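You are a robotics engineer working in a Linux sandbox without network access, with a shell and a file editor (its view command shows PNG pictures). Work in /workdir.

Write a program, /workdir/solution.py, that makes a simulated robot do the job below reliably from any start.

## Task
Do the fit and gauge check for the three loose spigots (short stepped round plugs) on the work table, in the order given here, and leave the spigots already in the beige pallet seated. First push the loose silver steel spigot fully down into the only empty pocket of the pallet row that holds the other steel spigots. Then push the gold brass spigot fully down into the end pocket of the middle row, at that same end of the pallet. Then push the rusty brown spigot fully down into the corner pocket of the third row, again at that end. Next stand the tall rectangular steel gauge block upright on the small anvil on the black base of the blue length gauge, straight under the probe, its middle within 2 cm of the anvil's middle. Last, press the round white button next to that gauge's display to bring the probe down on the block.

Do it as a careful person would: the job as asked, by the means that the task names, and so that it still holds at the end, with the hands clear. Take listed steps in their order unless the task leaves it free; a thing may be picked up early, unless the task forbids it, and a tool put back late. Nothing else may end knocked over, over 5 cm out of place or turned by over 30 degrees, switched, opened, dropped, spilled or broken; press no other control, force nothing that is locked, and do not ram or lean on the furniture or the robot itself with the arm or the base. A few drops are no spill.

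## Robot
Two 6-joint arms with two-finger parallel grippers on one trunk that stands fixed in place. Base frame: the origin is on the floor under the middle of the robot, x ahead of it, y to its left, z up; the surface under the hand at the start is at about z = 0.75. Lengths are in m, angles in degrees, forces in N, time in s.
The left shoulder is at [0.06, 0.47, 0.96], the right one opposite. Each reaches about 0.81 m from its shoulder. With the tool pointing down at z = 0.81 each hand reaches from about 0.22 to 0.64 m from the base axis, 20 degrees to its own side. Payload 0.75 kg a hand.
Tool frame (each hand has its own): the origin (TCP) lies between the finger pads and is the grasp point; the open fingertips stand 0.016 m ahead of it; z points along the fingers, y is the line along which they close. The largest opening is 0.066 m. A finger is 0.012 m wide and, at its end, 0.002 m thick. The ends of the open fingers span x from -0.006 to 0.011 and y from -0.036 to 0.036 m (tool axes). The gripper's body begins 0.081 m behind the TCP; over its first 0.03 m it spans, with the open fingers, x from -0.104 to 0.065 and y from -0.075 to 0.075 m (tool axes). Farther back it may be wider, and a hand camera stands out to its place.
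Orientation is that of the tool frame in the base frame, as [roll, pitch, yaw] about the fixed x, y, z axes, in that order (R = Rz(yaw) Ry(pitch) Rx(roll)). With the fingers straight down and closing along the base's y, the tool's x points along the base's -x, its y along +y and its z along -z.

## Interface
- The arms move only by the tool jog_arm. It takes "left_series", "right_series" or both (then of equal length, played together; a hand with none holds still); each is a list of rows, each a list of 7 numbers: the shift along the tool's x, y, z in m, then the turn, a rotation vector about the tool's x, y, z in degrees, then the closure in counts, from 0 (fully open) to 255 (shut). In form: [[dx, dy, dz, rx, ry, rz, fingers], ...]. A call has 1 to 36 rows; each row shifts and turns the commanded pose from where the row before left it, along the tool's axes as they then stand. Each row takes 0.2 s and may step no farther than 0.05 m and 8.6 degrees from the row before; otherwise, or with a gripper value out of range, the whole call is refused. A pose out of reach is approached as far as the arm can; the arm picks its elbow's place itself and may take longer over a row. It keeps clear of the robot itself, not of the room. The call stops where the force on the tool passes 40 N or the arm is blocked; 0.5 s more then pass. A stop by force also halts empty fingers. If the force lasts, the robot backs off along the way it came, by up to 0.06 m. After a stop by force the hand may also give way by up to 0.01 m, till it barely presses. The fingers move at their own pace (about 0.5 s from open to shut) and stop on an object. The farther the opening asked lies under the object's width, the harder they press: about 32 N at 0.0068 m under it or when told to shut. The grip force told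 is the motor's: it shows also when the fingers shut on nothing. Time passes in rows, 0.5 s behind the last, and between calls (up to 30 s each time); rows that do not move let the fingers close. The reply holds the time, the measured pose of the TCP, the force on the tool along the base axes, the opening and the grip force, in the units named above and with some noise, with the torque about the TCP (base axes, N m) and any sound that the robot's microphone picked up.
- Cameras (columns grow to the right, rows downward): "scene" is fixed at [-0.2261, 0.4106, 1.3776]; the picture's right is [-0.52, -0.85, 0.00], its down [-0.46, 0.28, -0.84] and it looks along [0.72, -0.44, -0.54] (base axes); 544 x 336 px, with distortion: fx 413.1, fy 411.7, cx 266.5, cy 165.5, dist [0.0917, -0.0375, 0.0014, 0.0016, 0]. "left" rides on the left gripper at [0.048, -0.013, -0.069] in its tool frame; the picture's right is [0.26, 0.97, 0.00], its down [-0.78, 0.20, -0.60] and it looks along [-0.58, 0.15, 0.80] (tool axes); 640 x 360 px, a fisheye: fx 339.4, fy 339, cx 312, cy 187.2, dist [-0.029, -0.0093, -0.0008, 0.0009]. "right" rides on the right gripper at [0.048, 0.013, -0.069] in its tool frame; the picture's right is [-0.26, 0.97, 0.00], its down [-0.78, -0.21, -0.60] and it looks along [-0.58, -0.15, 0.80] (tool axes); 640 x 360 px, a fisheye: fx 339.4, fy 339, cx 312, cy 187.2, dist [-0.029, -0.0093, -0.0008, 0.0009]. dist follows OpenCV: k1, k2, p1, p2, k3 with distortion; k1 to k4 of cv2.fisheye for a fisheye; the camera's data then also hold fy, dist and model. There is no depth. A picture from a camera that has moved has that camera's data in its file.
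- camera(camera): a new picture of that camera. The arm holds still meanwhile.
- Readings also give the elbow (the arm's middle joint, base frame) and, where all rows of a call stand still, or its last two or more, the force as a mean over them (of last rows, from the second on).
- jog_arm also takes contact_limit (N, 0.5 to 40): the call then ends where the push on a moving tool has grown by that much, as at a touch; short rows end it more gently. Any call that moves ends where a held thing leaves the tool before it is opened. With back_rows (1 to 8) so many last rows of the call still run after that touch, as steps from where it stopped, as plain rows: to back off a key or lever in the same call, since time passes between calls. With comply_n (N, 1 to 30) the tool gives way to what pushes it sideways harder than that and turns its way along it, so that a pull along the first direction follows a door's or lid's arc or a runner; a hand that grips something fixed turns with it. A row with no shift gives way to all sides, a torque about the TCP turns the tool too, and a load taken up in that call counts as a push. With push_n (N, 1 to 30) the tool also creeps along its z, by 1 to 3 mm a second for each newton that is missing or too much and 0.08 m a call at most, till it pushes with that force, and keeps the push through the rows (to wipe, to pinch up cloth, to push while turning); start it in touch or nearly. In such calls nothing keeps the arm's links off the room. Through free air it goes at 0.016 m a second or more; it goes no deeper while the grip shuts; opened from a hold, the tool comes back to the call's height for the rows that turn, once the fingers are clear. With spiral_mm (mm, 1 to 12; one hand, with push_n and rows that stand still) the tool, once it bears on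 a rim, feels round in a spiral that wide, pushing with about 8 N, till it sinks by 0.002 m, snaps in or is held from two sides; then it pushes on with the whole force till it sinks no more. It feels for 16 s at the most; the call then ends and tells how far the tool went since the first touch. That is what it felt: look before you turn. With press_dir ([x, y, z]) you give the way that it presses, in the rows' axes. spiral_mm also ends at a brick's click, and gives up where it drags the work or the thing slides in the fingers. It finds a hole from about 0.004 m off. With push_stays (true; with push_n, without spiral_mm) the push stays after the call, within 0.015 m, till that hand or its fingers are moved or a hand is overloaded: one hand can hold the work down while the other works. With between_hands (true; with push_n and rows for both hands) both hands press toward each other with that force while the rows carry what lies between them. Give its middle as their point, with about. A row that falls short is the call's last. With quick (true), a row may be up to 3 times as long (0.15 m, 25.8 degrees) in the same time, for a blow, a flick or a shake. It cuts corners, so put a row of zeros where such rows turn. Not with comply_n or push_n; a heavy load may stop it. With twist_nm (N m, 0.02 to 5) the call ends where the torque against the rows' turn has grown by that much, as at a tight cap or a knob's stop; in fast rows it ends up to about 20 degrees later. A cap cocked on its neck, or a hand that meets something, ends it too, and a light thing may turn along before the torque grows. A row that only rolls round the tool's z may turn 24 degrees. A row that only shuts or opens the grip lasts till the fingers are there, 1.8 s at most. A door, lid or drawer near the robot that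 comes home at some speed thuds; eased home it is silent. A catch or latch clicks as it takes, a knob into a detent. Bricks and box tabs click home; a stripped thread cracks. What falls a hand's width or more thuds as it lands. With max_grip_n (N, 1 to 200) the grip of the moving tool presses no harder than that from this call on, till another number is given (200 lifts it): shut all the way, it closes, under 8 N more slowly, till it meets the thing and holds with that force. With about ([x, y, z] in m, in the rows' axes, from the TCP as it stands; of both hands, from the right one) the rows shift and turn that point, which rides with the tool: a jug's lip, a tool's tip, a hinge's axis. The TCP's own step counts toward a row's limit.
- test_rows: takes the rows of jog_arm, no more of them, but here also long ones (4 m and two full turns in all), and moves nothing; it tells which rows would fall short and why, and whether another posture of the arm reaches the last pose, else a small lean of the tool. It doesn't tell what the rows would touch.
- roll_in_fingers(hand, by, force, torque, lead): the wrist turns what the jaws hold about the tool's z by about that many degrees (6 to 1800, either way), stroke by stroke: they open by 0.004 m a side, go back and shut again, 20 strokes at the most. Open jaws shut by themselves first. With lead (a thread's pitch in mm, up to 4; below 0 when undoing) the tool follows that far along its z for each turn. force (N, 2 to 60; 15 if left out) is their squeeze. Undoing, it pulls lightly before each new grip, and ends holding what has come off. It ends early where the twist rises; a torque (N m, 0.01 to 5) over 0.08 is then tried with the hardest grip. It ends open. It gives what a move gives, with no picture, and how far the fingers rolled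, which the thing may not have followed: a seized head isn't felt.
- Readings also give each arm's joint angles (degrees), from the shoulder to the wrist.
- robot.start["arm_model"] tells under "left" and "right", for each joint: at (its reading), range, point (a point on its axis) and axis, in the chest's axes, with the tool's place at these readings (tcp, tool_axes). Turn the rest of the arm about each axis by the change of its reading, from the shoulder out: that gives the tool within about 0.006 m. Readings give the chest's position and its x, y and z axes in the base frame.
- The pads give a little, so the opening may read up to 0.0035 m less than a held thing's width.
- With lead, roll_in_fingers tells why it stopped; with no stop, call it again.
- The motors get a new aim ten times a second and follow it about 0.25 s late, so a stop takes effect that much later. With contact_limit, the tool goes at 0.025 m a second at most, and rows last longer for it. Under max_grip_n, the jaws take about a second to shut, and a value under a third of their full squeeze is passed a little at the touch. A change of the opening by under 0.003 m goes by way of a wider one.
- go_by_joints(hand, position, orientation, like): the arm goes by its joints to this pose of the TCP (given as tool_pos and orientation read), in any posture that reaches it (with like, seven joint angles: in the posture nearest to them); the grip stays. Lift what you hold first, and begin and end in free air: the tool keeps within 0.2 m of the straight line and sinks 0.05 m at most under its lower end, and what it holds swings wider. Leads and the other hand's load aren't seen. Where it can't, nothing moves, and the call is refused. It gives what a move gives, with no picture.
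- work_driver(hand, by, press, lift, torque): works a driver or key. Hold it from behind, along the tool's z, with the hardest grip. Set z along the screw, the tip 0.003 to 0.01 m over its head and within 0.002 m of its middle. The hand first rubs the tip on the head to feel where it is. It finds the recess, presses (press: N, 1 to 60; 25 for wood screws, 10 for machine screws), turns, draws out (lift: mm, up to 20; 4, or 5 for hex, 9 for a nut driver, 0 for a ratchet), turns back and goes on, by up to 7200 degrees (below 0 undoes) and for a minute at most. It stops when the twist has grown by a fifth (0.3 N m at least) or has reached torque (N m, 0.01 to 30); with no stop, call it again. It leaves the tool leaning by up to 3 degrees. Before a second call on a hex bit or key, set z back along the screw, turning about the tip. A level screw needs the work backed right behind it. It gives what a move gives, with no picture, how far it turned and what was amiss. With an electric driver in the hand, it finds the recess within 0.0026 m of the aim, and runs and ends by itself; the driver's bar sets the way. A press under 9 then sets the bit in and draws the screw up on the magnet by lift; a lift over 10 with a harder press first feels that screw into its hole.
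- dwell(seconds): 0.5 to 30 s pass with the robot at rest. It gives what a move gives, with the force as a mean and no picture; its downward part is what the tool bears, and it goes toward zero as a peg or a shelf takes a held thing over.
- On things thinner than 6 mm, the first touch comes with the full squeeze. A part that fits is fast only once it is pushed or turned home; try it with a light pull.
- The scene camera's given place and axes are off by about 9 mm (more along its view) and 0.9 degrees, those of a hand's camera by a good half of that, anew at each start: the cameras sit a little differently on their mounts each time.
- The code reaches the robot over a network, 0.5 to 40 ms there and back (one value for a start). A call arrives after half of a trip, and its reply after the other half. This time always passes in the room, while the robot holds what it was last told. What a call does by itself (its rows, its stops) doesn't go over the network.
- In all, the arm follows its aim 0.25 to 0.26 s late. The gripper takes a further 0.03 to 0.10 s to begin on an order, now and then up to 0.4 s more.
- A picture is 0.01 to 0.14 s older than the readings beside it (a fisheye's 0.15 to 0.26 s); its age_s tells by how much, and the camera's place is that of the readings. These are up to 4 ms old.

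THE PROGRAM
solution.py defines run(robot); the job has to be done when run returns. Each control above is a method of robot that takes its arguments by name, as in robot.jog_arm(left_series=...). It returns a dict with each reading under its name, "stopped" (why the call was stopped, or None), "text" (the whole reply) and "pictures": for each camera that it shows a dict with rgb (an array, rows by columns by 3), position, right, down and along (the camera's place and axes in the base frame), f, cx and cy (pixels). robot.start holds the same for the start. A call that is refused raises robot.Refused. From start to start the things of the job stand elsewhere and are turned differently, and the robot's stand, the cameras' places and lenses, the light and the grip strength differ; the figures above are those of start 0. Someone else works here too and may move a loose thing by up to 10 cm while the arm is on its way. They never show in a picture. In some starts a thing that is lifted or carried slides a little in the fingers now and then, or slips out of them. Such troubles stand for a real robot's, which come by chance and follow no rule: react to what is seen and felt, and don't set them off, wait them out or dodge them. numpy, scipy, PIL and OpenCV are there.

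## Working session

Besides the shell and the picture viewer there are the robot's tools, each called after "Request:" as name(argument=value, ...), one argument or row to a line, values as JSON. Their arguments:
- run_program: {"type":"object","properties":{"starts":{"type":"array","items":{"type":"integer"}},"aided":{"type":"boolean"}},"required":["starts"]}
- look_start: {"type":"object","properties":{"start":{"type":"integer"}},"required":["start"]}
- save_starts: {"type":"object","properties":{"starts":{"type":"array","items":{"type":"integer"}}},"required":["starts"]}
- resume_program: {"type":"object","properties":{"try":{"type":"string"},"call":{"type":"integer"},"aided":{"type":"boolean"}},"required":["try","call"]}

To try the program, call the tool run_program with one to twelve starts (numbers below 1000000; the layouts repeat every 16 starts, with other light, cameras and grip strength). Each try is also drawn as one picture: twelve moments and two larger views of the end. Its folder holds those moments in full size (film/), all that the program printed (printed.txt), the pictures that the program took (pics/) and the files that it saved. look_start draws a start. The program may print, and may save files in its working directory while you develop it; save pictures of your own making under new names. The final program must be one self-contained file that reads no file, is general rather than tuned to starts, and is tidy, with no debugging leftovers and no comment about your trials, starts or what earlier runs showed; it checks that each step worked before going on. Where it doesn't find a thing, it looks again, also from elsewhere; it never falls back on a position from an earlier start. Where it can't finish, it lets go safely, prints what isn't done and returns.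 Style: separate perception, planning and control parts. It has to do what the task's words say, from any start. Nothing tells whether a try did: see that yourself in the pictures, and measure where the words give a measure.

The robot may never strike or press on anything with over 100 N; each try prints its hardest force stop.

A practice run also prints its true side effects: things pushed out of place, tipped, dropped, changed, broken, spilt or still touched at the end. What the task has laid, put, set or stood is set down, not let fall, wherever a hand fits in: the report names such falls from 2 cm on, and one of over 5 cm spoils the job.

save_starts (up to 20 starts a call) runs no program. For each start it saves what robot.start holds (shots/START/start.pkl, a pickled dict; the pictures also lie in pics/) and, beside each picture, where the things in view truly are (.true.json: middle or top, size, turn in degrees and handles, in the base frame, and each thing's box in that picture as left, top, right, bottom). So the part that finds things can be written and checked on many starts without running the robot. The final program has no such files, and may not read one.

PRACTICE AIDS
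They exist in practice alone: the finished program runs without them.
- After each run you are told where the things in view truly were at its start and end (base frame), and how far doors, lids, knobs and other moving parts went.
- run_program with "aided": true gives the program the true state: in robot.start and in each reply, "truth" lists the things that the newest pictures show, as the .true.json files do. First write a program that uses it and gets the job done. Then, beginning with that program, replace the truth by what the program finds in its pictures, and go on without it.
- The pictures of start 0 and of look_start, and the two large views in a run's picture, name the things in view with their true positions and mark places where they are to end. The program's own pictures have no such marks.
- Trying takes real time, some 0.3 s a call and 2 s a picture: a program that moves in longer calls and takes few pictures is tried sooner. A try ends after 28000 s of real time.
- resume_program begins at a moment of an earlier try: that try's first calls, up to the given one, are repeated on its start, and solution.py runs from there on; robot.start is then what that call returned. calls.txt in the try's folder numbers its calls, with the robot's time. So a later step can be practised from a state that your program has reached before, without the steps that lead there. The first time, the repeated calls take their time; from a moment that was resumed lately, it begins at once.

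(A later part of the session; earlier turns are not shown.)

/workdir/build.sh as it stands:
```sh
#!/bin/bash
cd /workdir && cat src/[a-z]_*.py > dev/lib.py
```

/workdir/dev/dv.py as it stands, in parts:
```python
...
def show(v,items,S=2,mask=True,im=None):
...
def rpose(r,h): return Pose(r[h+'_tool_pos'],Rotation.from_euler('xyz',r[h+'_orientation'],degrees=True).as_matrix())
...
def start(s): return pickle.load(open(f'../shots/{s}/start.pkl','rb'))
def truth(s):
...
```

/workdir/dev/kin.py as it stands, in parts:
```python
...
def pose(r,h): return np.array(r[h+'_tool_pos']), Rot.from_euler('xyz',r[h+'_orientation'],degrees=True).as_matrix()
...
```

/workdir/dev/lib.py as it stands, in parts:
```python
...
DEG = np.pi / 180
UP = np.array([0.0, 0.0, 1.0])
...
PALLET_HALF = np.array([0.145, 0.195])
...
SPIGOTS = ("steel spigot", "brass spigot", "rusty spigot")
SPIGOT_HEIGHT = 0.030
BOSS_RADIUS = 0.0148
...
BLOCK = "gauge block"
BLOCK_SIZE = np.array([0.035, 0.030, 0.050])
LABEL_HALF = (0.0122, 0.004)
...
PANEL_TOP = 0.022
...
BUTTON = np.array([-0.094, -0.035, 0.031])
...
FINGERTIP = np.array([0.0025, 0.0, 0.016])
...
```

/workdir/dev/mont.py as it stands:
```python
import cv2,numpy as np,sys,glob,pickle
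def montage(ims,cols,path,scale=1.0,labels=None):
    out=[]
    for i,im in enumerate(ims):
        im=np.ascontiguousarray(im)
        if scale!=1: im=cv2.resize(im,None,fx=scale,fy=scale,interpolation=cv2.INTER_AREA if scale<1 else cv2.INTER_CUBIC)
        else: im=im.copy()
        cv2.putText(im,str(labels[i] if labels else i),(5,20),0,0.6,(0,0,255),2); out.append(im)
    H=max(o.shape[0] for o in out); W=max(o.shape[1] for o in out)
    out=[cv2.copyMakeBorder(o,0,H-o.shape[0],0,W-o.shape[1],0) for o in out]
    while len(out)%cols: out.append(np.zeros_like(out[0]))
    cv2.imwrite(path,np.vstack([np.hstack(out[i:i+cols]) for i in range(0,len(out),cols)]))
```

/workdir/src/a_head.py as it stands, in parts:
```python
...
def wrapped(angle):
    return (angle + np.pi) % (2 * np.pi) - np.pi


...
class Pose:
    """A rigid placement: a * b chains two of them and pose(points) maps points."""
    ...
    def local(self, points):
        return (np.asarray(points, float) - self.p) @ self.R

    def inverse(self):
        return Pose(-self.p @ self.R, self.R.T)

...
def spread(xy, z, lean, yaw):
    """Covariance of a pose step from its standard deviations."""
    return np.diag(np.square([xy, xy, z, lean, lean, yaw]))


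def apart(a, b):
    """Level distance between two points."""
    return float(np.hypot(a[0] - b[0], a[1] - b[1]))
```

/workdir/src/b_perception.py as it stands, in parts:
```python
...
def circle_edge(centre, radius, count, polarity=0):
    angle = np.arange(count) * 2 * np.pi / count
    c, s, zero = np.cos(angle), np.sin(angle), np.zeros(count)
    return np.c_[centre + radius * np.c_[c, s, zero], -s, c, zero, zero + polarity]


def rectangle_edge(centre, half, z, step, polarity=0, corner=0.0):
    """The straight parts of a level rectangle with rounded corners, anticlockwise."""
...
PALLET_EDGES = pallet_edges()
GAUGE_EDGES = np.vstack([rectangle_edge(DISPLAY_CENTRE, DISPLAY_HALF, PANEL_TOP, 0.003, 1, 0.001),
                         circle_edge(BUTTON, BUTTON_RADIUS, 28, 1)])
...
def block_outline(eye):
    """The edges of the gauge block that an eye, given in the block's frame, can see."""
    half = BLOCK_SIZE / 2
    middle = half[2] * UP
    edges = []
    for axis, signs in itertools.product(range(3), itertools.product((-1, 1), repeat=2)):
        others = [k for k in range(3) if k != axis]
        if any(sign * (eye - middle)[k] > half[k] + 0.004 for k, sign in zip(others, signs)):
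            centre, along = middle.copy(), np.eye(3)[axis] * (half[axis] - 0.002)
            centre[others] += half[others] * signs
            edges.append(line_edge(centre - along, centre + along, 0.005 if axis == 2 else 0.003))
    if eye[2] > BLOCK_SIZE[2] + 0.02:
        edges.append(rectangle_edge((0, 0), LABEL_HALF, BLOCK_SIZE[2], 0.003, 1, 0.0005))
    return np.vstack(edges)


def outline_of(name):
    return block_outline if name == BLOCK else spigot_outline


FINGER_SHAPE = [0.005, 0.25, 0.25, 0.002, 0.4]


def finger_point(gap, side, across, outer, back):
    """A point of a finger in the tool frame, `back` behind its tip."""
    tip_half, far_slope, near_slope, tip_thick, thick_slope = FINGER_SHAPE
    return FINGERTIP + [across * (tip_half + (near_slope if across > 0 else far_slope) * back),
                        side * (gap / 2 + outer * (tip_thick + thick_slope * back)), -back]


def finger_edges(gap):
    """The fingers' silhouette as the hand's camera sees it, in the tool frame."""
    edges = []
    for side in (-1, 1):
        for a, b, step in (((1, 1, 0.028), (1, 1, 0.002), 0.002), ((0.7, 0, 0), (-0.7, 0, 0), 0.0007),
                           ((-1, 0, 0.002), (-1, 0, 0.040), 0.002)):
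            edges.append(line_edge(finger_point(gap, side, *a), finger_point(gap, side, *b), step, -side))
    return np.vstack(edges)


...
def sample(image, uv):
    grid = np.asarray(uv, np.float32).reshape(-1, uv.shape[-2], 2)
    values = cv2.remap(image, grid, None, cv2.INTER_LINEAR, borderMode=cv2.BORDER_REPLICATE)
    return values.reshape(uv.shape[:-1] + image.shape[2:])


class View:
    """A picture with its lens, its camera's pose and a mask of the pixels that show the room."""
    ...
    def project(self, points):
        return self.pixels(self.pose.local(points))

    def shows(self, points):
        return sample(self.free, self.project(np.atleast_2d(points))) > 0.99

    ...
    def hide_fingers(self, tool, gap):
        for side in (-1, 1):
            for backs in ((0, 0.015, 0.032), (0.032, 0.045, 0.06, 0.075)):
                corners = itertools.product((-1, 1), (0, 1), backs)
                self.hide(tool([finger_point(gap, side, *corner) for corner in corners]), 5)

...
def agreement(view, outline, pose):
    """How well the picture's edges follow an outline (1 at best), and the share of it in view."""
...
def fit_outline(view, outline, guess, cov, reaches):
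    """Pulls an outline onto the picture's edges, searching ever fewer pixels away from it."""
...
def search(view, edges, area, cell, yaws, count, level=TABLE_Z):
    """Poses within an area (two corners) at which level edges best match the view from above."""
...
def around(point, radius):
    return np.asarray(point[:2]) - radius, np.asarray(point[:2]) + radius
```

View /workdir/v/a.png

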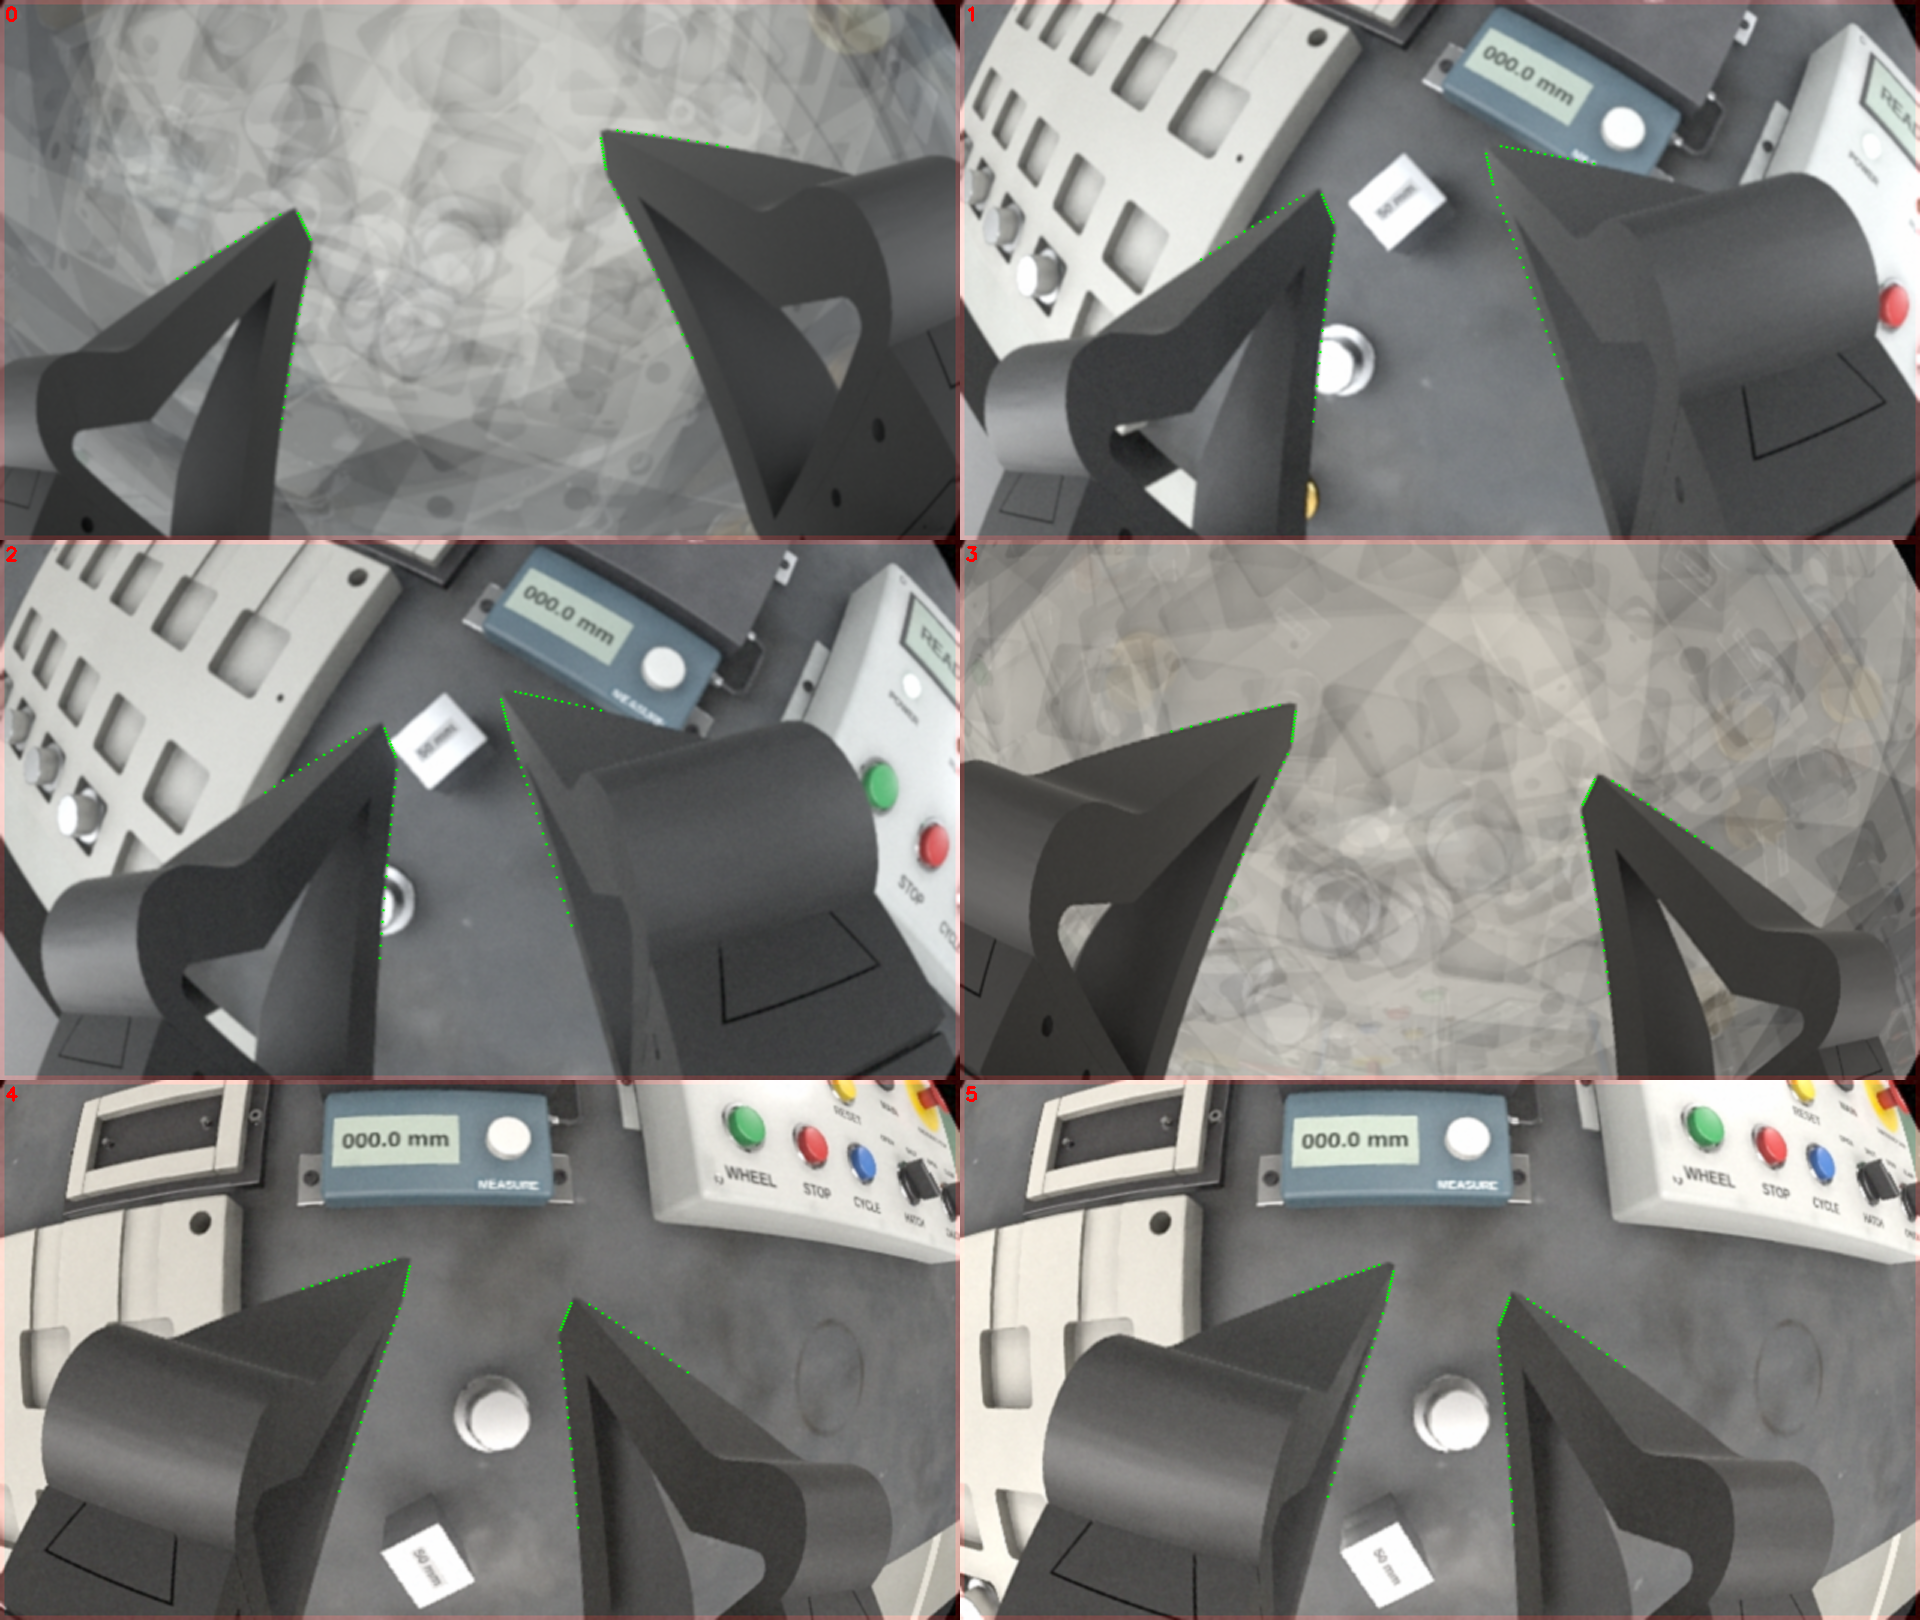

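```bash
cd /workdir/src && python3 - <<'E'
s=open('b_perception.py').read()
a=s.index('FINGER_SHAPE = '); b=s.index('def finger_edges')
s=s[:a]+'''def finger_point(gap, side, across, outer, back):
    """A point of a finger in the tool frame: `back` behind its tip, on the camera's side
    (across 1) or the far one (across -1), on its inner (outer 0) or outer face (outer 1)."""
    x = across * (0.0049 + (0.197 if across > 0 else 0.371) * back)
    y = gap / 2 + (0.0021 + 0.446 * back if outer else 0.105 * back - 0.0002)
    return FINGERTIP + [x, side * y, -back]


'''+s[b:]
s+='''def locate_pallet(view, area, yaws):
    """The pallet's best fit in an area, or None."""
    fits = [fit_outline(view, pallet_outline, guess, spread(0.01, 0.02, 0.08, 0.05), (12, 8, 5, 3, 2, 2))
            for guess in search(view, PALLET_EDGES, area, 0.004, yaws, 4)]
    best = max(fits, key=lambda fit: fit.score * np.sqrt(fit.seen), default=None)
    return best


def colour_at(view, points):
    """The median colour at those of these points that the view shows."""
    shown = view.shows(points)
    if shown.sum() < 3:
        return np.ones(3)
    return np.median(sample(view.rgb, view.project(points[shown])), 0) + 1


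def blueness(view, gauge):
    """How much bluer the gauge's panel is than its white button."""
    panel = colour_at(view, gauge(rectangle_edge((BUTTON[0], 0.002), (0.021, 0.054), PANEL_TOP, 0.005)[:, :3]))
    button = colour_at(view, gauge(circle_edge(BUTTON, 0.004, 8)[:, :3]))
    return np.log(panel[2] / panel[0]) - np.log(button[2] / button[0])


def locate_gauge(view, area, yaws):
    """The gauge's best fit in an area, or None."""
    middle = Pose(BUTTON * [1, 0, 0])
    edges = np.c_[middle.local(GAUGE_EDGES[:, :3]), GAUGE_EDGES[:, 3:]]
    guesses = [pose * middle.inverse() for pose in search(view, edges, area, 0.0025, yaws, 12)]
    fits = [fit_outline(view, gauge_outline, guess, spread(0.005, 0.01, 0.02, 0.05), (6, 4, 3, 2, 2))
            for guess in guesses if blueness(view, guess) > 0.15]
    return max(fits, key=lambda fit: fit.score * np.sqrt(fit.seen), default=None)


'''
open('b_perception.py','w').write(s)
E
../build.sh; cd ../dev; cat > t1.py <<'E'
from dv import *
AREA=((.15,-.8),(.9,.8)); Y=np.arange(-90,91,3)*DEG
for s in range(16):
    st=start(s); T=truth(s)
    for c in ('scene','left','right'):
        v=View(st['pictures'][c])
        if c!='scene': v.hide_fingers(rpose(st,c),.066)
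        t=time.time(); f=locate_pallet(v,AREA,Y); t1=time.time(); g=locate_gauge(v,AREA,Y[::2]); t2=time.time()
        d=lambda f,T:'none' if f is None else '%.2f %.2f err %4.0f %4.0f %4.0f yaw %5.1f lean %4.1f'%(f.score,f.seen,*(f.pose.p-T.p)*1e3,wrapped(f.pose.yaw-T.yaw)/DEG,f.pose.lean/DEG)
        print(s,c[0],'P',d(f,T['pallet']),'(%.2f)'%agreement(v,pallet_outline,T['pallet'])[1],'| G',d(g,T['gauge']),'(%.2f)'%agreement(v,gauge_outline,T['gauge'])[1],'' if g is None else '%.2f'%blueness(v,g.pose), '%.1f %.1f'%(t1-t,t2-t1) if s==0 else '')
E
python3 t1.py
```

```text
0 s P 0.85 0.73 err   15  -11    7 yaw  -0.3 lean  0.8 (0.69) | G 0.97 1.00 err   20  -12    8 yaw  -0.3 lean  1.8 (1.00) 0.17 2.3 2.9
0 l P 0.95 0.82 err    3   13    7 yaw   2.6 lean  2.0 (0.81) | G none (0.27)  2.4 2.4
0 r P 0.38 0.66 err  418 -634    1 yaw  93.4 lean  2.1 (0.39) | G 0.63 1.00 err -166 -837    5 yaw  13.8 lean  1.0 (0.00) 0.66 2.1 2.6
1 s P 0.82 1.00 err   -7    8   -6 yaw  -0.1 lean  0.5 (1.00) | G 0.98 1.00 err   -4   12   -3 yaw   0.7 lean  0.3 (1.00) 0.17 
1 l P 0.94 0.73 err   14   22    5 yaw  -1.2 lean  3.6 (0.68) | G none (0.00)  
1 r P 0.50 0.44 err   69    8   -4 yaw   1.9 lean  3.6 (0.27) | G 0.99 1.00 err  -14    4  -10 yaw   0.2 lean  1.7 (1.00) 0.33 
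2 s P 0.91 1.00 err  -21    1    3 yaw   0.7 lean  0.8 (1.00) | G 0.99 1.00 err  -16    9   -6 yaw   0.5 lean  1.9 (1.00) 0.23 
2 l P 0.97 0.82 err    6    1    2 yaw  -1.3 lean  0.8 (0.84) | G none (0.00)  
2 r P 0.93 0.39 err  -31  -25  -21 yaw   3.8 lean  2.6 (0.41) | G 0.65 1.00 err  232 -431   -0 yaw  18.0 lean  0.9 (0.59) 0.34 
3 s P 0.90 1.00 err   15   10  -10 yaw  -0.3 lean  0.7 (1.00) | G 0.96 1.00 err   15   14   -4 yaw   0.8 lean  1.3 (1.00) 0.27 
3 l P 0.53 0.31 err  113   -1  -21 yaw   0.1 lean  1.7 (0.15) | G none (0.00)  
3 r P 0.96 0.37 err    6  -18  -21 yaw  -2.9 lean  4.4 (0.30) | G 0.49 1.00 err  253 -179    6 yaw  81.1 lean  0.4 (0.07) 0.05 
4 s P 0.89 0.46 err    2    7   13 yaw   0.3 lean  0.5 (0.45) | G 0.98 1.00 err    2   -6    0 yaw   0.5 lean  0.6 (1.00) 0.35 
4 l P 0.94 0.79 err   -9  -32   -5 yaw  -1.1 lean  4.3 (0.80) | G none (0.00)  
4 r P 0.96 0.35 err   21    1  -10 yaw  -0.4 lean  1.9 (0.29) | G 0.99 0.76 err   17   -4   -3 yaw  -1.7 lean  0.8 (0.72) 0.34 
5 s P 0.85 1.00 err  -23   -4   -5 yaw  -1.4 lean  0.6 (1.00) | G 0.96 1.00 err  -27   -2   -2 yaw  -0.4 lean  0.5 (1.00) 0.34 
5 l P 0.17 0.92 err  496  610   -8 yaw  79.5 lean  2.8 (0.10) | G none (0.00)  
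5 r P 0.46 0.64 err  162   -6   -5 yaw  -1.1 lean  6.0 (0.25) | G none (0.20)  
6 s P 0.88 0.47 err    8   -2   -2 yaw   0.9 lean  0.8 (0.47) | G 0.98 1.00 err   14   -2   -6 yaw   0.9 lean  0.8 (1.00) 0.35 
6 l P 0.91 0.81 err    0    1    1 yaw   0.4 lean  1.3 (0.81) | G none (0.00)  
6 r P 0.98 0.32 err  -14   -1  -13 yaw   4.6 lean  3.6 (0.33) | G 0.99 1.00 err   16   22   12 yaw   4.8 lean  2.2 (1.00) 0.32 
7 s P 0.90 0.62 err  -10  -11    4 yaw   0.7 lean  0.9 (0.56) | G 0.98 1.00 err   -7  -15   -3 yaw   1.0 lean  0.4 (1.00) 0.34 
7 l P 0.95 0.80 err   -0   -3   11 yaw   1.4 lean  1.2 (0.81) | G none (0.00)  
7 r P 0.22 0.95 err  507 -506   -6 yaw  88.5 lean  1.5 (0.16) | G none (0.18)  
8 s P 0.91 0.99 err    5  -10   -6 yaw   1.3 lean  0.4 (0.99) | G 0.99 1.00 err   10   -5   -9 yaw   1.7 lean  0.6 (1.00) 0.20 
8 l P 0.96 0.73 err   -1   -9   -4 yaw  -2.9 lean  1.1 (0.72) | G none (0.00)  
8 r P 0.92 0.41 err  -39   -4   -7 yaw   3.2 lean  3.6 (0.45) | G none (0.50)  
9 s P 0.90 0.78 err   24   -5   15 yaw  -0.6 lean  1.5 (0.81) | G 0.98 1.00 err   16  -17    3 yaw  -0.8 lean  0.5 (1.00) 0.28 
9 l P 0.94 0.84 err   -7  -11   -7 yaw   1.5 lean  2.2 (0.85) | G none (0.34)  
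9 r P 0.27 0.95 err  288 -637    3 yaw   5.6 lean  2.2 (0.08) | G none (0.00)  
10 s P 0.65 1.00 err   21  -10    9 yaw   0.4 lean  0.6 (1.00) | G 0.99 1.00 err   20   -5    1 yaw  -0.1 lean  1.2 (1.00) 0.20 
10 l P 0.87 0.66 err  -28  -17    3 yaw  -2.5 lean  4.6 (0.74) | G none (0.00)  
10 r P 0.49 0.56 err  100  -40   -2 yaw  -2.3 lean  7.2 (0.25) | G 0.61 1.00 err  192 -121   -5 yaw -80.8 lean  0.8 (0.33) 0.14 
11 s P 0.81 1.00 err    7    4   -9 yaw  -0.2 lean  0.8 (1.00) | G 0.98 1.00 err    6    4   -9 yaw  -0.2 lean  1.1 (1.00) 0.18 
11 l P 0.95 0.86 err    8    7   -6 yaw  -0.4 lean  0.4 (0.85) | G none (0.23)  
11 r P 0.72 0.41 err   -6  -88  -11 yaw   0.3 lean  2.0 (0.30) | G none (0.34)  
12 s P 0.98 1.00 err  -13   -8  -15 yaw  -1.0 lean  1.0 (1.00) | G 0.97 1.00 err  -35   -7   -4 yaw  -0.0 lean  2.0 (1.00) 0.28 
12 l P 0.24 0.91 err  472  661    8 yaw -57.0 lean  2.1 (0.10) | G none (0.00)  
12 r P 0.29 0.68 err  336 -635    3 yaw   4.5 lean  3.4 (0.37) | G none (0.00)  
13 s P 0.75 1.00 err    0   10  -16 yaw   0.2 lean  1.0 (1.00) | G 0.90 1.00 err    4    9   -8 yaw   0.1 lean  1.2 (1.00) 0.20 
13 l P 0.97 0.78 err   25   18    7 yaw   1.8 lean  3.8 (0.83) | G none (0.00)  
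13 r P 0.17 0.93 err  355 -746   -3 yaw -84.9 lean  1.2 (0.14) | G 0.31 1.00 err   60 -251   -2 yaw  51.5 lean  0.0 (0.50) 0.10 
14 s P 0.83 0.88 err   -3   12   -4 yaw   0.3 lean  0.3 (0.88) | G 0.96 1.00 err   -2   11   -5 yaw   0.4 lean  0.9 (1.00) 0.31 
14 l P 0.11 1.00 err  251  567    3 yaw  75.3 lean  2.6 (0.13) | G none (0.00)  
14 r P 0.60 0.41 err  -38  -64   -8 yaw  -1.7 lean  2.4 (0.31) | G 0.99 1.00 err    1   -9   -3 yaw  -1.9 lean  0.6 (1.00) 0.34 
15 s P 0.92 0.88 err  -15   -9    2 yaw  -0.3 lean  0.8 (0.84) | G 0.99 1.00 err  -23  -14   -4 yaw   0.1 lean  0.4 (1.00) 0.20 
15 l P 0.95 0.86 err  -45    7   -5 yaw   0.1 lean  6.9 (0.82) | G 0.46 1.00 err -326  118   10 yaw -85.5 lean  0.3 (0.00) 1.28 
15 r P 0.96 0.49 err  -34   15   11 yaw   3.1 lean  3.4 (0.60) | G 0.98 1.00 err  -13   26  -13 yaw   1.5 lean  2.4 (1.00) 0.30 
```

```bash
cd /workdir/src && python3 - <<'E'
s=open('b_perception.py').read()
s=s.replace("if blueness(view, guess) > 0.15]","if blueness(view, guess) > 0.05]")
s+='''SPIGOT_TOP_EDGES = circle_edge(SPIGOT_HEIGHT * UP, BOSS_RADIUS, 48)
BLOCK_TOP_EDGES = np.vstack([rectangle_edge((0, 0), BLOCK_SIZE / 2, BLOCK_SIZE[2], 0.002, 0, 0.001),
                             rectangle_edge((0, 0), LABEL_HALF, BLOCK_SIZE[2], 0.002, 1)])


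def fit_standing(view, name, guess, doubt=0.003):
    """Fits a part that stands upright near the guess."""
    size = view.focal[0] / np.linalg.norm(guess.p - view.pose.p)
    reaches = np.clip(size * doubt * np.array([1, 0.7, 0.5, 0.3, 0.2]), 1.5, 20)
    return fit_outline(view, outline_of(name), guess,
                       spread(doubt, 0.0015, 0.005, 0.1 if name == BLOCK else 0.001), reaches)


def spigot_tint(view, pose):
    """A spigot's red and green excess over its blue, against the table around it."""
    body = np.vstack([circle_edge(z * UP, r, 16)[:, :3] for z, r in
                      ((0.03, 0.006), (0.03, 0.012), (0.022, 0.01), (0.014, 0.01), (0.006, 0.012))])
    table = colour_at(view, pose(circle_edge((0, 0, 0), 0.04, 32)[:, :3]))
    colours = sample(view.rgb, view.project(pose(body[view.shows(pose(body))]))) + 1
    colours = np.log(colours / table)
    return np.median(colours[:, :2] - colours[:, 2:], 0)


def locate_parts(view, area, cell):
    out = []
    for name, edges, yaws, count in ((SPIGOTS[0], SPIGOT_TOP_EDGES, [0.0], 25),
                                     (BLOCK, BLOCK_TOP_EDGES, np.arange(0, 180, 6) * DEG, 10)):
        for guess in search(view, edges, area, cell, yaws, count):
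            out.append((name, fit_standing(view, name, guess)))
    return out


'''
open('b_perception.py','w').write(s)
E
../build.sh; cd ../dev; cat > t2.py <<'E'
from dv import *
import sys
def keep(T,p):
    a=T['pallet'].local(p); g=T['gauge'].local(p)
    if (abs(a[:2])<PALLET_HALF+.015).all(): return False
    if g[0]>-.135: return False
    return True
ims=[]
def test(tag,v,T,cell):
    t=time.time(); F=locate_parts(v,((.15,-.6),(.65,.6)),cell); t=time.time()-t
    F=[(n,f) for n,f in F if keep(T,f.pose.p) and f.seen>.5]
    out=[];items=[]
    for n in SPIGOTS+(BLOCK,):
        seen=agreement(v,outline_of(n),T[n])[1]
        m=[f for k,f in F if (k==BLOCK)==(n==BLOCK) and apart(f.pose.p,T[n].p)<.012]
        if m:
            f=max(m,key=lambda f:f.score); out.append('%.2f/%.1f e%.0f %s'%(f.score,f.seen,apart(f.pose.p,T[n].p)*1e3,'y%.0f'%(wrapped(2*(f.pose.yaw-T[n].yaw))/2/DEG) if n==BLOCK else '[%.2f %.2f]'%tuple(spigot_tint(v,f.pose))))
        else: out.append('MISS(%.1f)'%seen if seen>.6 else '-')
    fp=[max([f.score for k,f in F if (k==BLOCK)==b and all(apart(f.pose.p,T[n].p)>=.012 for n in ((BLOCK,) if b else SPIGOTS))],default=0) for b in (False,True)]
    print(tag,' | '.join(out),'| FP %.2f %.2f'%tuple(fp))
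    ims.append(show(v,[(outline_of(k),f.pose,(0,255,0),'%.2f'%f.score) for k,f in F if f.score>.45],S=1.5,mask=False))
if __name__=='__main__':
  for s in range(16):
    st=start(s); T=truth(s)
    for c in ('scene','left','right'):
        v=View(st['pictures'][c])
        if c!='scene': v.hide_fingers(rpose(st,c),.066)
        f=locate_pallet(v,around(T['pallet'].p,.06),T['pallet'].yaw+np.arange(-6,7,3)*DEG)
        if f is None or f.score<(.6 if c=='scene' else .8): continue
        v.pose=T['pallet']*f.pose.inverse()*v.pose
        test(f'{s}{c[0]}',v,T,.0015)
  pickle.dump(ims,open('/tmp/ims.pkl','wb'))
E
python3 t2.py
```

```text
0s 0.80/1.0 e3 [0.01 -0.00] | 0.85/1.0 e2 [0.79 0.63] | 0.47/1.0 e2 [0.48 0.19] | MISS(1.0) | FP 0.26 0.00
0l - | - | 0.74/1.0 e1 [0.58 0.24] | - | FP 0.20 0.00
1s 0.71/1.0 e1 [0.01 0.01] | 0.64/1.0 e1 [0.80 0.62] | 0.65/1.0 e1 [0.50 0.20] | 0.41/1.0 e8 y2 | FP 0.53 0.44
1l 0.81/1.0 e0 [0.04 0.02] | - | - | MISS(0.8) | FP 0.28 0.00
1r 0.76/1.0 e1 [0.01 0.01] | - | - | 0.71/1.0 e2 y1 | FP 0.33 0.00
2s 0.80/1.0 e1 [0.01 -0.00] | 0.73/1.0 e1 [0.08 0.05] | 0.62/1.0 e0 [0.41 0.16] | 0.40/1.0 e4 y85 | FP 0.47 0.00
2l 0.70/1.0 e1 [0.03 0.02] | - | 0.73/0.6 e1 [0.50 0.23] | - | FP 0.32 0.38
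2r 0.81/1.0 e1 [0.01 0.01] | - | - | 0.77/1.0 e1 y-0 | FP 0.29 0.34
3s 0.65/1.0 e1 [0.03 0.02] | 0.56/1.0 e1 [0.70 0.49] | 0.41/1.0 e2 [0.37 0.13] | 0.76/1.0 e1 y-0 | FP 0.35 0.00
3l - | - | - | - | FP 0.28 0.00
3r 0.72/1.0 e1 [0.05 0.02] | - | 0.78/0.8 e1 [0.57 0.22] | 0.78/1.0 e0 y-0 | FP 0.24 0.00
4s 0.77/1.0 e1 [0.04 0.03] | 0.83/1.0 e2 [0.85 0.68] | 0.65/1.0 e1 [0.48 0.20] | 0.59/1.0 e2 y2 | FP 0.24 0.00
4l 0.80/1.0 e0 [0.05 0.02] | 0.90/0.5 e0 [0.98 0.74] | - | - | FP 0.26 0.00
4r 0.81/1.0 e1 [0.04 0.02] | - | - | - | FP 0.28 0.00
5s 0.61/1.0 e2 [0.05 0.04] | 0.69/1.0 e3 [0.80 0.59] | 0.50/1.0 e3 [0.44 0.18] | 0.70/1.0 e3 y6 | FP 0.53 0.00
5l - | - | - | - | FP 0.29 0.23
5r 0.69/1.0 e2 [0.06 0.04] | - | - | 0.60/1.0 e2 y0 | FP 0.27 0.00
6s 0.67/1.0 e1 [0.06 0.04] | 0.82/1.0 e1 [0.91 0.70] | 0.57/1.0 e1 [0.43 0.14] | 0.74/1.0 e2 y3 | FP 0.37 0.00
6l - | MISS(1.0) | 0.67/1.0 e0 [0.52 0.20] | MISS(0.8) | FP 0.38 0.40
6r - | 0.83/1.0 e1 [0.94 0.72] | - | 0.82/1.0 e0 y1 | FP 0.36 0.00
7s 0.81/1.0 e2 [-0.01 0.00] | 0.87/1.0 e2 [0.35 0.34] | 0.54/1.0 e1 [0.44 0.19] | 0.78/1.0 e0 y0 | FP 0.41 0.00
7l - | 0.81/1.0 e1 [1.01 0.76] | - | MISS(0.7) | FP 0.32 0.00
7r - | - | - | - | FP 0.18 0.32
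8s 0.82/1.0 e1 [0.03 0.02] | 0.83/1.0 e1 [0.79 0.61] | 0.63/1.0 e1 [0.49 0.19] | 0.43/1.0 e0 y-1 | FP 0.35 0.00
8l 0.80/1.0 e1 [0.06 0.03] | - | - | 0.79/1.0 e0 y-1 | FP 0.33 0.00
8r 0.75/1.0 e0 [0.03 0.03] | - | - | 0.73/1.0 e1 y-1 | FP 0.30 0.00
9s 0.69/1.0 e1 [0.07 0.05] | 0.72/1.0 e1 [0.14 0.10] | 0.64/1.0 e1 [0.52 0.22] | 0.59/1.0 e1 y-2 | FP 0.48 0.45
9l 0.78/1.0 e1 [0.04 0.03] | - | - | 0.65/0.9 e1 y-0 | FP 0.35 0.00
10s 0.83/1.0 e1 [0.03 0.01] | 0.80/1.0 e1 [0.85 0.65] | 0.57/1.0 e1 [0.45 0.18] | 0.41/1.0 e9 y-3 | FP 0.50 0.00
10l 0.81/1.0 e1 [0.04 0.02] | - | - | MISS(0.7) | FP 0.14 0.00
10r - | - | - | 0.77/1.0 e0 y0 | FP 0.24 0.00
11s 0.80/1.0 e1 [0.03 0.02] | 0.69/1.0 e1 [0.61 0.51] | 0.51/1.0 e0 [0.46 0.19] | 0.59/1.0 e11 y-0 | FP 0.45 0.00
11l 0.74/1.0 e0 [0.05 0.02] | - | - | 0.69/1.0 e1 y-1 | FP 0.45 0.00
11r - | 0.78/0.6 e0 [0.88 0.71] | 0.69/1.0 e1 [0.66 0.26] | - | FP 0.36 0.24
12s 0.74/1.0 e1 [0.04 0.02] | 0.79/1.0 e1 [0.92 0.68] | 0.70/1.0 e1 [0.54 0.22] | 0.61/1.0 e1 y0 | FP 0.30 0.00
12l - | - | - | - | FP 0.29 0.00
12r 0.75/1.0 e1 [0.05 0.03] | - | - | - | FP 0.33 0.28
13s 0.68/1.0 e0 [0.04 0.03] | 0.82/1.0 e1 [0.22 0.18] | 0.46/1.0 e1 [0.44 0.16] | 0.40/1.0 e5 y-90 | FP 0.54 0.43
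13l - | 0.82/1.0 e1 [1.07 0.81] | 0.67/1.0 e1 [0.52 0.19] | - | FP 0.38 0.00
13r - | - | - | 0.72/1.0 e2 y-0 | FP 0.35 0.27
14s 0.71/1.0 e0 [0.02 0.01] | 0.81/1.0 e1 [0.74 0.59] | 0.53/1.0 e0 [0.51 0.21] | 0.78/1.0 e1 y0 | FP 0.39 0.52
14r 0.64/1.0 e1 [-0.03 -0.04] | 0.91/0.5 e2 [0.14 0.13] | - | - | FP 0.39 0.00
15s 0.83/1.0 e1 [0.03 0.02] | 0.84/1.0 e1 [0.82 0.64] | 0.61/1.0 e1 [0.44 0.18] | 0.70/1.0 e0 y0 | FP 0.33 0.00
15l MISS(0.6) | 0.78/1.0 e1 [0.99 0.75] | 0.73/1.0 e1 [0.45 0.17] | MISS(0.7) | FP 0.31 0.00
15r 0.67/1.0 e1 [0.04 0.02] | 0.76/1.0 e0 [0.99 0.76] | 0.72/1.0 e1 [0.62 0.26] | 0.80/1.0 e1 y1 | FP 0.39 0.00
```

```bash
cd /workdir/dev; cat > q.py <<'E'
from dv import *
ims=[];lab=[]
for tag,n in [('0s',3),('1s',3),('2s',3),('8s',3),('10s',3),('11s',3),('13s',3),('1l',3),('6l',3),('7l',3),('10l',3),('15l',3),('6l',1),('15l',0),('2s',1),('9s',1),('14r',1),('13s',1),('0s',2),('3s',2),('6r',3),('9l',3),('5r',3),('14r',0)]:
    s=int(tag[:-1]); c={'s':'scene','l':'left','r':'right'}[tag[-1]]; st=start(s); T=truth(s); v=View(st['pictures'][c]); name=(SPIGOTS+(BLOCK,))[n]
    if c!='scene': v.hide_fingers(rpose(st,c),.066)
    f=locate_pallet(v,around(T['pallet'].p,.06),T['pallet'].yaw+np.arange(-6,7,3)*DEG); v.pose=T['pallet']*f.pose.inverse()*v.pose
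    uv=v.project(T[name].p+.02*UP); w=.045*v.focal[0]/np.linalg.norm(T[name].p-v.pose.p); S=150/w
    M=np.array([[S,0,150-S*uv[0]],[0,S,150-S*uv[1]]]); im=cv2.warpAffine(st['pictures'][c]['rgb'][:,:,::-1].copy(),M,(300,300),flags=cv2.INTER_CUBIC)
    for u in v.project(T[name](outline_of(name)(T[name].local(v.pose.p))[:,:3])): cv2.circle(im,tuple(np.round(M@[*u,1]).astype(int).tolist()),1,(0,255,0),-1)
    ims.append(im); lab.append(tag)
montage(ims,6,'../v/a.png',labels=lab)
E
python3 q.py
```

```text
(no output)
```

View /workdir/v/a.png

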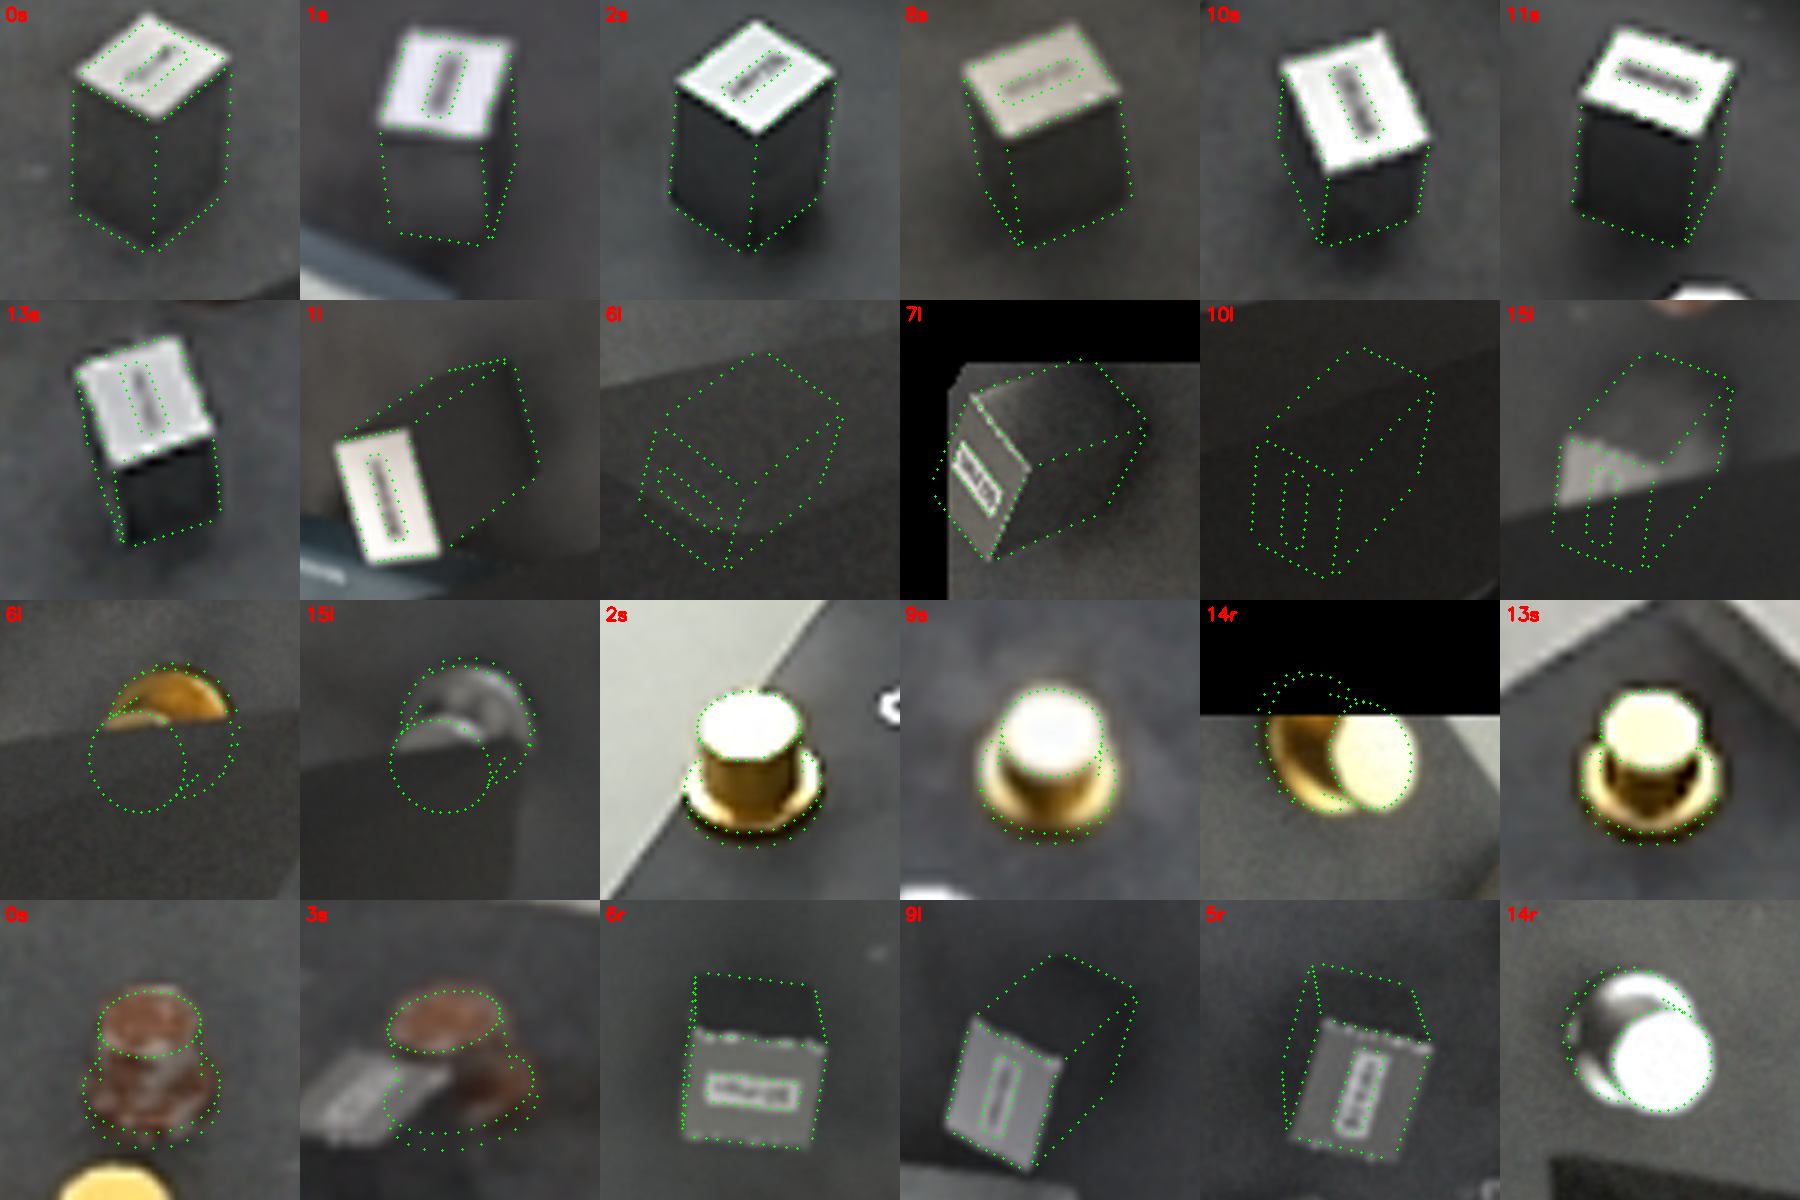

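```bash
cd /workdir/src && python3 - <<'E'
s=open('b_perception.py').read()
s=s.replace("LABEL_HALF, BLOCK_SIZE[2], 0.003, 1, 0.0005)","LABEL_HALF, BLOCK_SIZE[2], 0.003, 0, 0.0005)").replace("LABEL_HALF, BLOCK_SIZE[2], 0.002, 1)","LABEL_HALF, BLOCK_SIZE[2], 0.003)")
a=s.index('def spigot_tint'); b=s.index('def locate_parts')
s=s[:a]+'''def spigot_tint(view, pose):
    """A spigot's red and green excess over its blue where it is most coloured; the table counts as grey."""
    body = pose(np.vstack([circle_edge(z * UP, r, 16)[:, :3] for z, r in
                           ((0.03, 0.006), (0.03, 0.012), (0.02, 0.013), (0.012, 0.013), (0.004, 0.018))]))
    table = colour_at(view, pose(circle_edge((0, 0, 0), 0.04, 32)[:, :3]))
    colours = sample(view.rgb, view.project(body))[view.shows(body)] * table.mean() / table
    excess = (colours[:, :2] - colours[:, 2:]) / (colours.mean(1, keepdims=True) + 40)
    return excess[excess[:, 0] >= np.percentile(excess[:, 0], 65)].mean(0)


'''+s[b:]
open('b_perception.py','w').write(s)
E
../build.sh; cd ../dev; python3 t2.py | grep -v -- '- | - | - | -'
```

```text
0s 0.80/1.0 e3 [0.01 -0.00] | 0.85/1.0 e2 [0.69 0.45] | 0.47/1.0 e2 [0.40 0.13] | 0.73/1.0 e2 y1 | FP 0.26 0.00
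0l - | - | 0.74/1.0 e1 [0.48 0.16] | - | FP 0.20 0.00
1s 0.71/1.0 e1 [0.01 0.01] | 0.64/1.0 e1 [0.61 0.40] | 0.65/1.0 e1 [0.39 0.13] | 0.72/1.0 e0 y-1 | FP 0.53 0.00
1l 0.81/1.0 e0 [0.04 0.02] | - | - | 0.80/0.8 e1 y0 | FP 0.28 0.00
1r 0.76/1.0 e1 [0.02 0.01] | - | - | 0.69/1.0 e2 y1 | FP 0.33 0.00
2s 0.80/1.0 e1 [0.01 0.00] | 0.73/1.0 e1 [0.56 0.37] | 0.62/1.0 e0 [0.40 0.14] | 0.75/1.0 e1 y0 | FP 0.47 0.00
2l 0.70/1.0 e1 [0.04 0.02] | - | 0.73/0.6 e1 [0.49 0.18] | - | FP 0.32 0.00
2r 0.81/1.0 e1 [0.01 0.01] | - | - | 0.75/1.0 e1 y-0 | FP 0.29 0.24
3s 0.65/1.0 e1 [0.02 0.01] | 0.56/1.0 e1 [0.50 0.31] | 0.41/1.0 e2 [0.34 0.11] | 0.71/1.0 e1 y-0 | FP 0.35 0.00
3r 0.72/1.0 e1 [0.04 0.02] | - | 0.78/0.8 e1 [0.50 0.16] | 0.77/1.0 e0 y-0 | FP 0.24 0.00
4s 0.77/1.0 e1 [0.04 0.03] | 0.83/1.0 e2 [0.62 0.44] | 0.65/1.0 e1 [0.41 0.14] | 0.54/1.0 e2 y2 | FP 0.24 0.26
4l 0.80/1.0 e0 [0.04 0.02] | 0.90/0.5 e0 [0.65 0.42] | - | - | FP 0.26 0.00
4r 0.81/1.0 e1 [0.04 0.02] | - | - | - | FP 0.28 0.00
5s 0.61/1.0 e2 [0.04 0.03] | 0.69/1.0 e3 [0.55 0.35] | 0.50/1.0 e3 [0.35 0.12] | 0.67/1.0 e3 y6 | FP 0.53 0.00
5r 0.69/1.0 e2 [0.05 0.03] | - | - | 0.58/1.0 e2 y0 | FP 0.27 0.00
6s 0.67/1.0 e1 [0.06 0.04] | 0.82/1.0 e1 [0.65 0.43] | 0.57/1.0 e1 [0.39 0.12] | 0.69/1.0 e2 y3 | FP 0.37 0.00
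6l - | MISS(1.0) | 0.67/1.0 e0 [0.50 0.17] | MISS(0.8) | FP 0.38 0.50
6r - | 0.83/1.0 e1 [0.70 0.45] | - | 0.81/1.0 e0 y1 | FP 0.36 0.00
7s 0.81/1.0 e2 [0.01 0.01] | 0.87/1.0 e2 [0.58 0.38] | 0.54/1.0 e1 [0.41 0.14] | 0.74/1.0 e0 y0 | FP 0.41 0.35
7l - | 0.81/1.0 e1 [0.70 0.45] | - | MISS(0.7) | FP 0.32 0.00
8s 0.82/1.0 e1 [0.03 0.02] | 0.83/1.0 e1 [0.65 0.43] | 0.63/1.0 e1 [0.41 0.14] | 0.70/1.0 e1 y-1 | FP 0.35 0.00
8l 0.80/1.0 e1 [0.05 0.03] | - | - | 0.79/1.0 e0 y-1 | FP 0.33 0.00
8r 0.75/1.0 e0 [0.03 0.02] | - | - | 0.71/1.0 e1 y-1 | FP 0.30 0.00
9s 0.69/1.0 e1 [0.06 0.04] | 0.72/1.0 e1 [0.43 0.29] | 0.64/1.0 e1 [0.42 0.14] | 0.56/1.0 e1 y-3 | FP 0.48 0.29
9l 0.78/1.0 e1 [0.03 0.02] | - | - | 0.66/0.9 e1 y0 | FP 0.35 0.00
10s 0.83/1.0 e1 [0.03 0.02] | 0.80/1.0 e1 [0.66 0.43] | 0.57/1.0 e1 [0.43 0.15] | 0.70/1.0 e1 y-0 | FP 0.50 0.00
10l 0.81/1.0 e1 [0.03 0.02] | - | - | MISS(0.7) | FP 0.14 0.00
10r - | - | - | 0.76/1.0 e0 y0 | FP 0.24 0.00
11s 0.80/1.0 e1 [0.03 0.01] | 0.69/1.0 e1 [0.59 0.37] | 0.51/1.0 e0 [0.43 0.15] | 0.80/1.0 e0 y-0 | FP 0.45 0.39
11l 0.74/1.0 e0 [0.05 0.02] | - | - | 0.68/1.0 e1 y-1 | FP 0.45 0.00
11r - | 0.78/0.6 e0 [0.67 0.45] | 0.69/1.0 e1 [0.50 0.16] | - | FP 0.36 0.00
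12s 0.74/1.0 e1 [0.03 0.02] | 0.79/1.0 e1 [0.64 0.40] | 0.70/1.0 e1 [0.46 0.16] | 0.58/1.0 e1 y0 | FP 0.30 0.00
12r 0.75/1.0 e1 [0.04 0.02] | - | - | - | FP 0.33 0.32
13s 0.68/1.0 e0 [0.04 0.03] | 0.82/1.0 e1 [0.50 0.33] | 0.46/1.0 e1 [0.42 0.13] | 0.71/1.0 e1 y-0 | FP 0.54 0.00
13l - | 0.82/1.0 e1 [0.68 0.42] | 0.67/1.0 e1 [0.45 0.14] | - | FP 0.38 0.00
13r - | - | - | 0.70/1.0 e2 y-0 | FP 0.35 0.27
14s 0.71/1.0 e0 [0.03 0.02] | 0.81/1.0 e1 [0.62 0.41] | 0.53/1.0 e0 [0.39 0.14] | 0.74/1.0 e1 y0 | FP 0.39 0.43
14r 0.64/1.0 e1 [0.00 -0.01] | 0.91/0.5 e2 [0.48 0.33] | - | - | FP 0.39 0.00
15s 0.83/1.0 e1 [0.03 0.02] | 0.84/1.0 e1 [0.63 0.42] | 0.61/1.0 e1 [0.40 0.13] | 0.67/1.0 e0 y0 | FP 0.33 0.00
15l MISS(0.6) | 0.78/1.0 e1 [0.68 0.43] | 0.73/1.0 e1 [0.45 0.15] | MISS(0.7) | FP 0.31 0.00
15r 0.67/1.0 e1 [0.03 0.02] | 0.76/1.0 e0 [0.73 0.46] | 0.72/1.0 e1 [0.47 0.16] | 0.78/1.0 e1 y1 | FP 0.39 0.00
```

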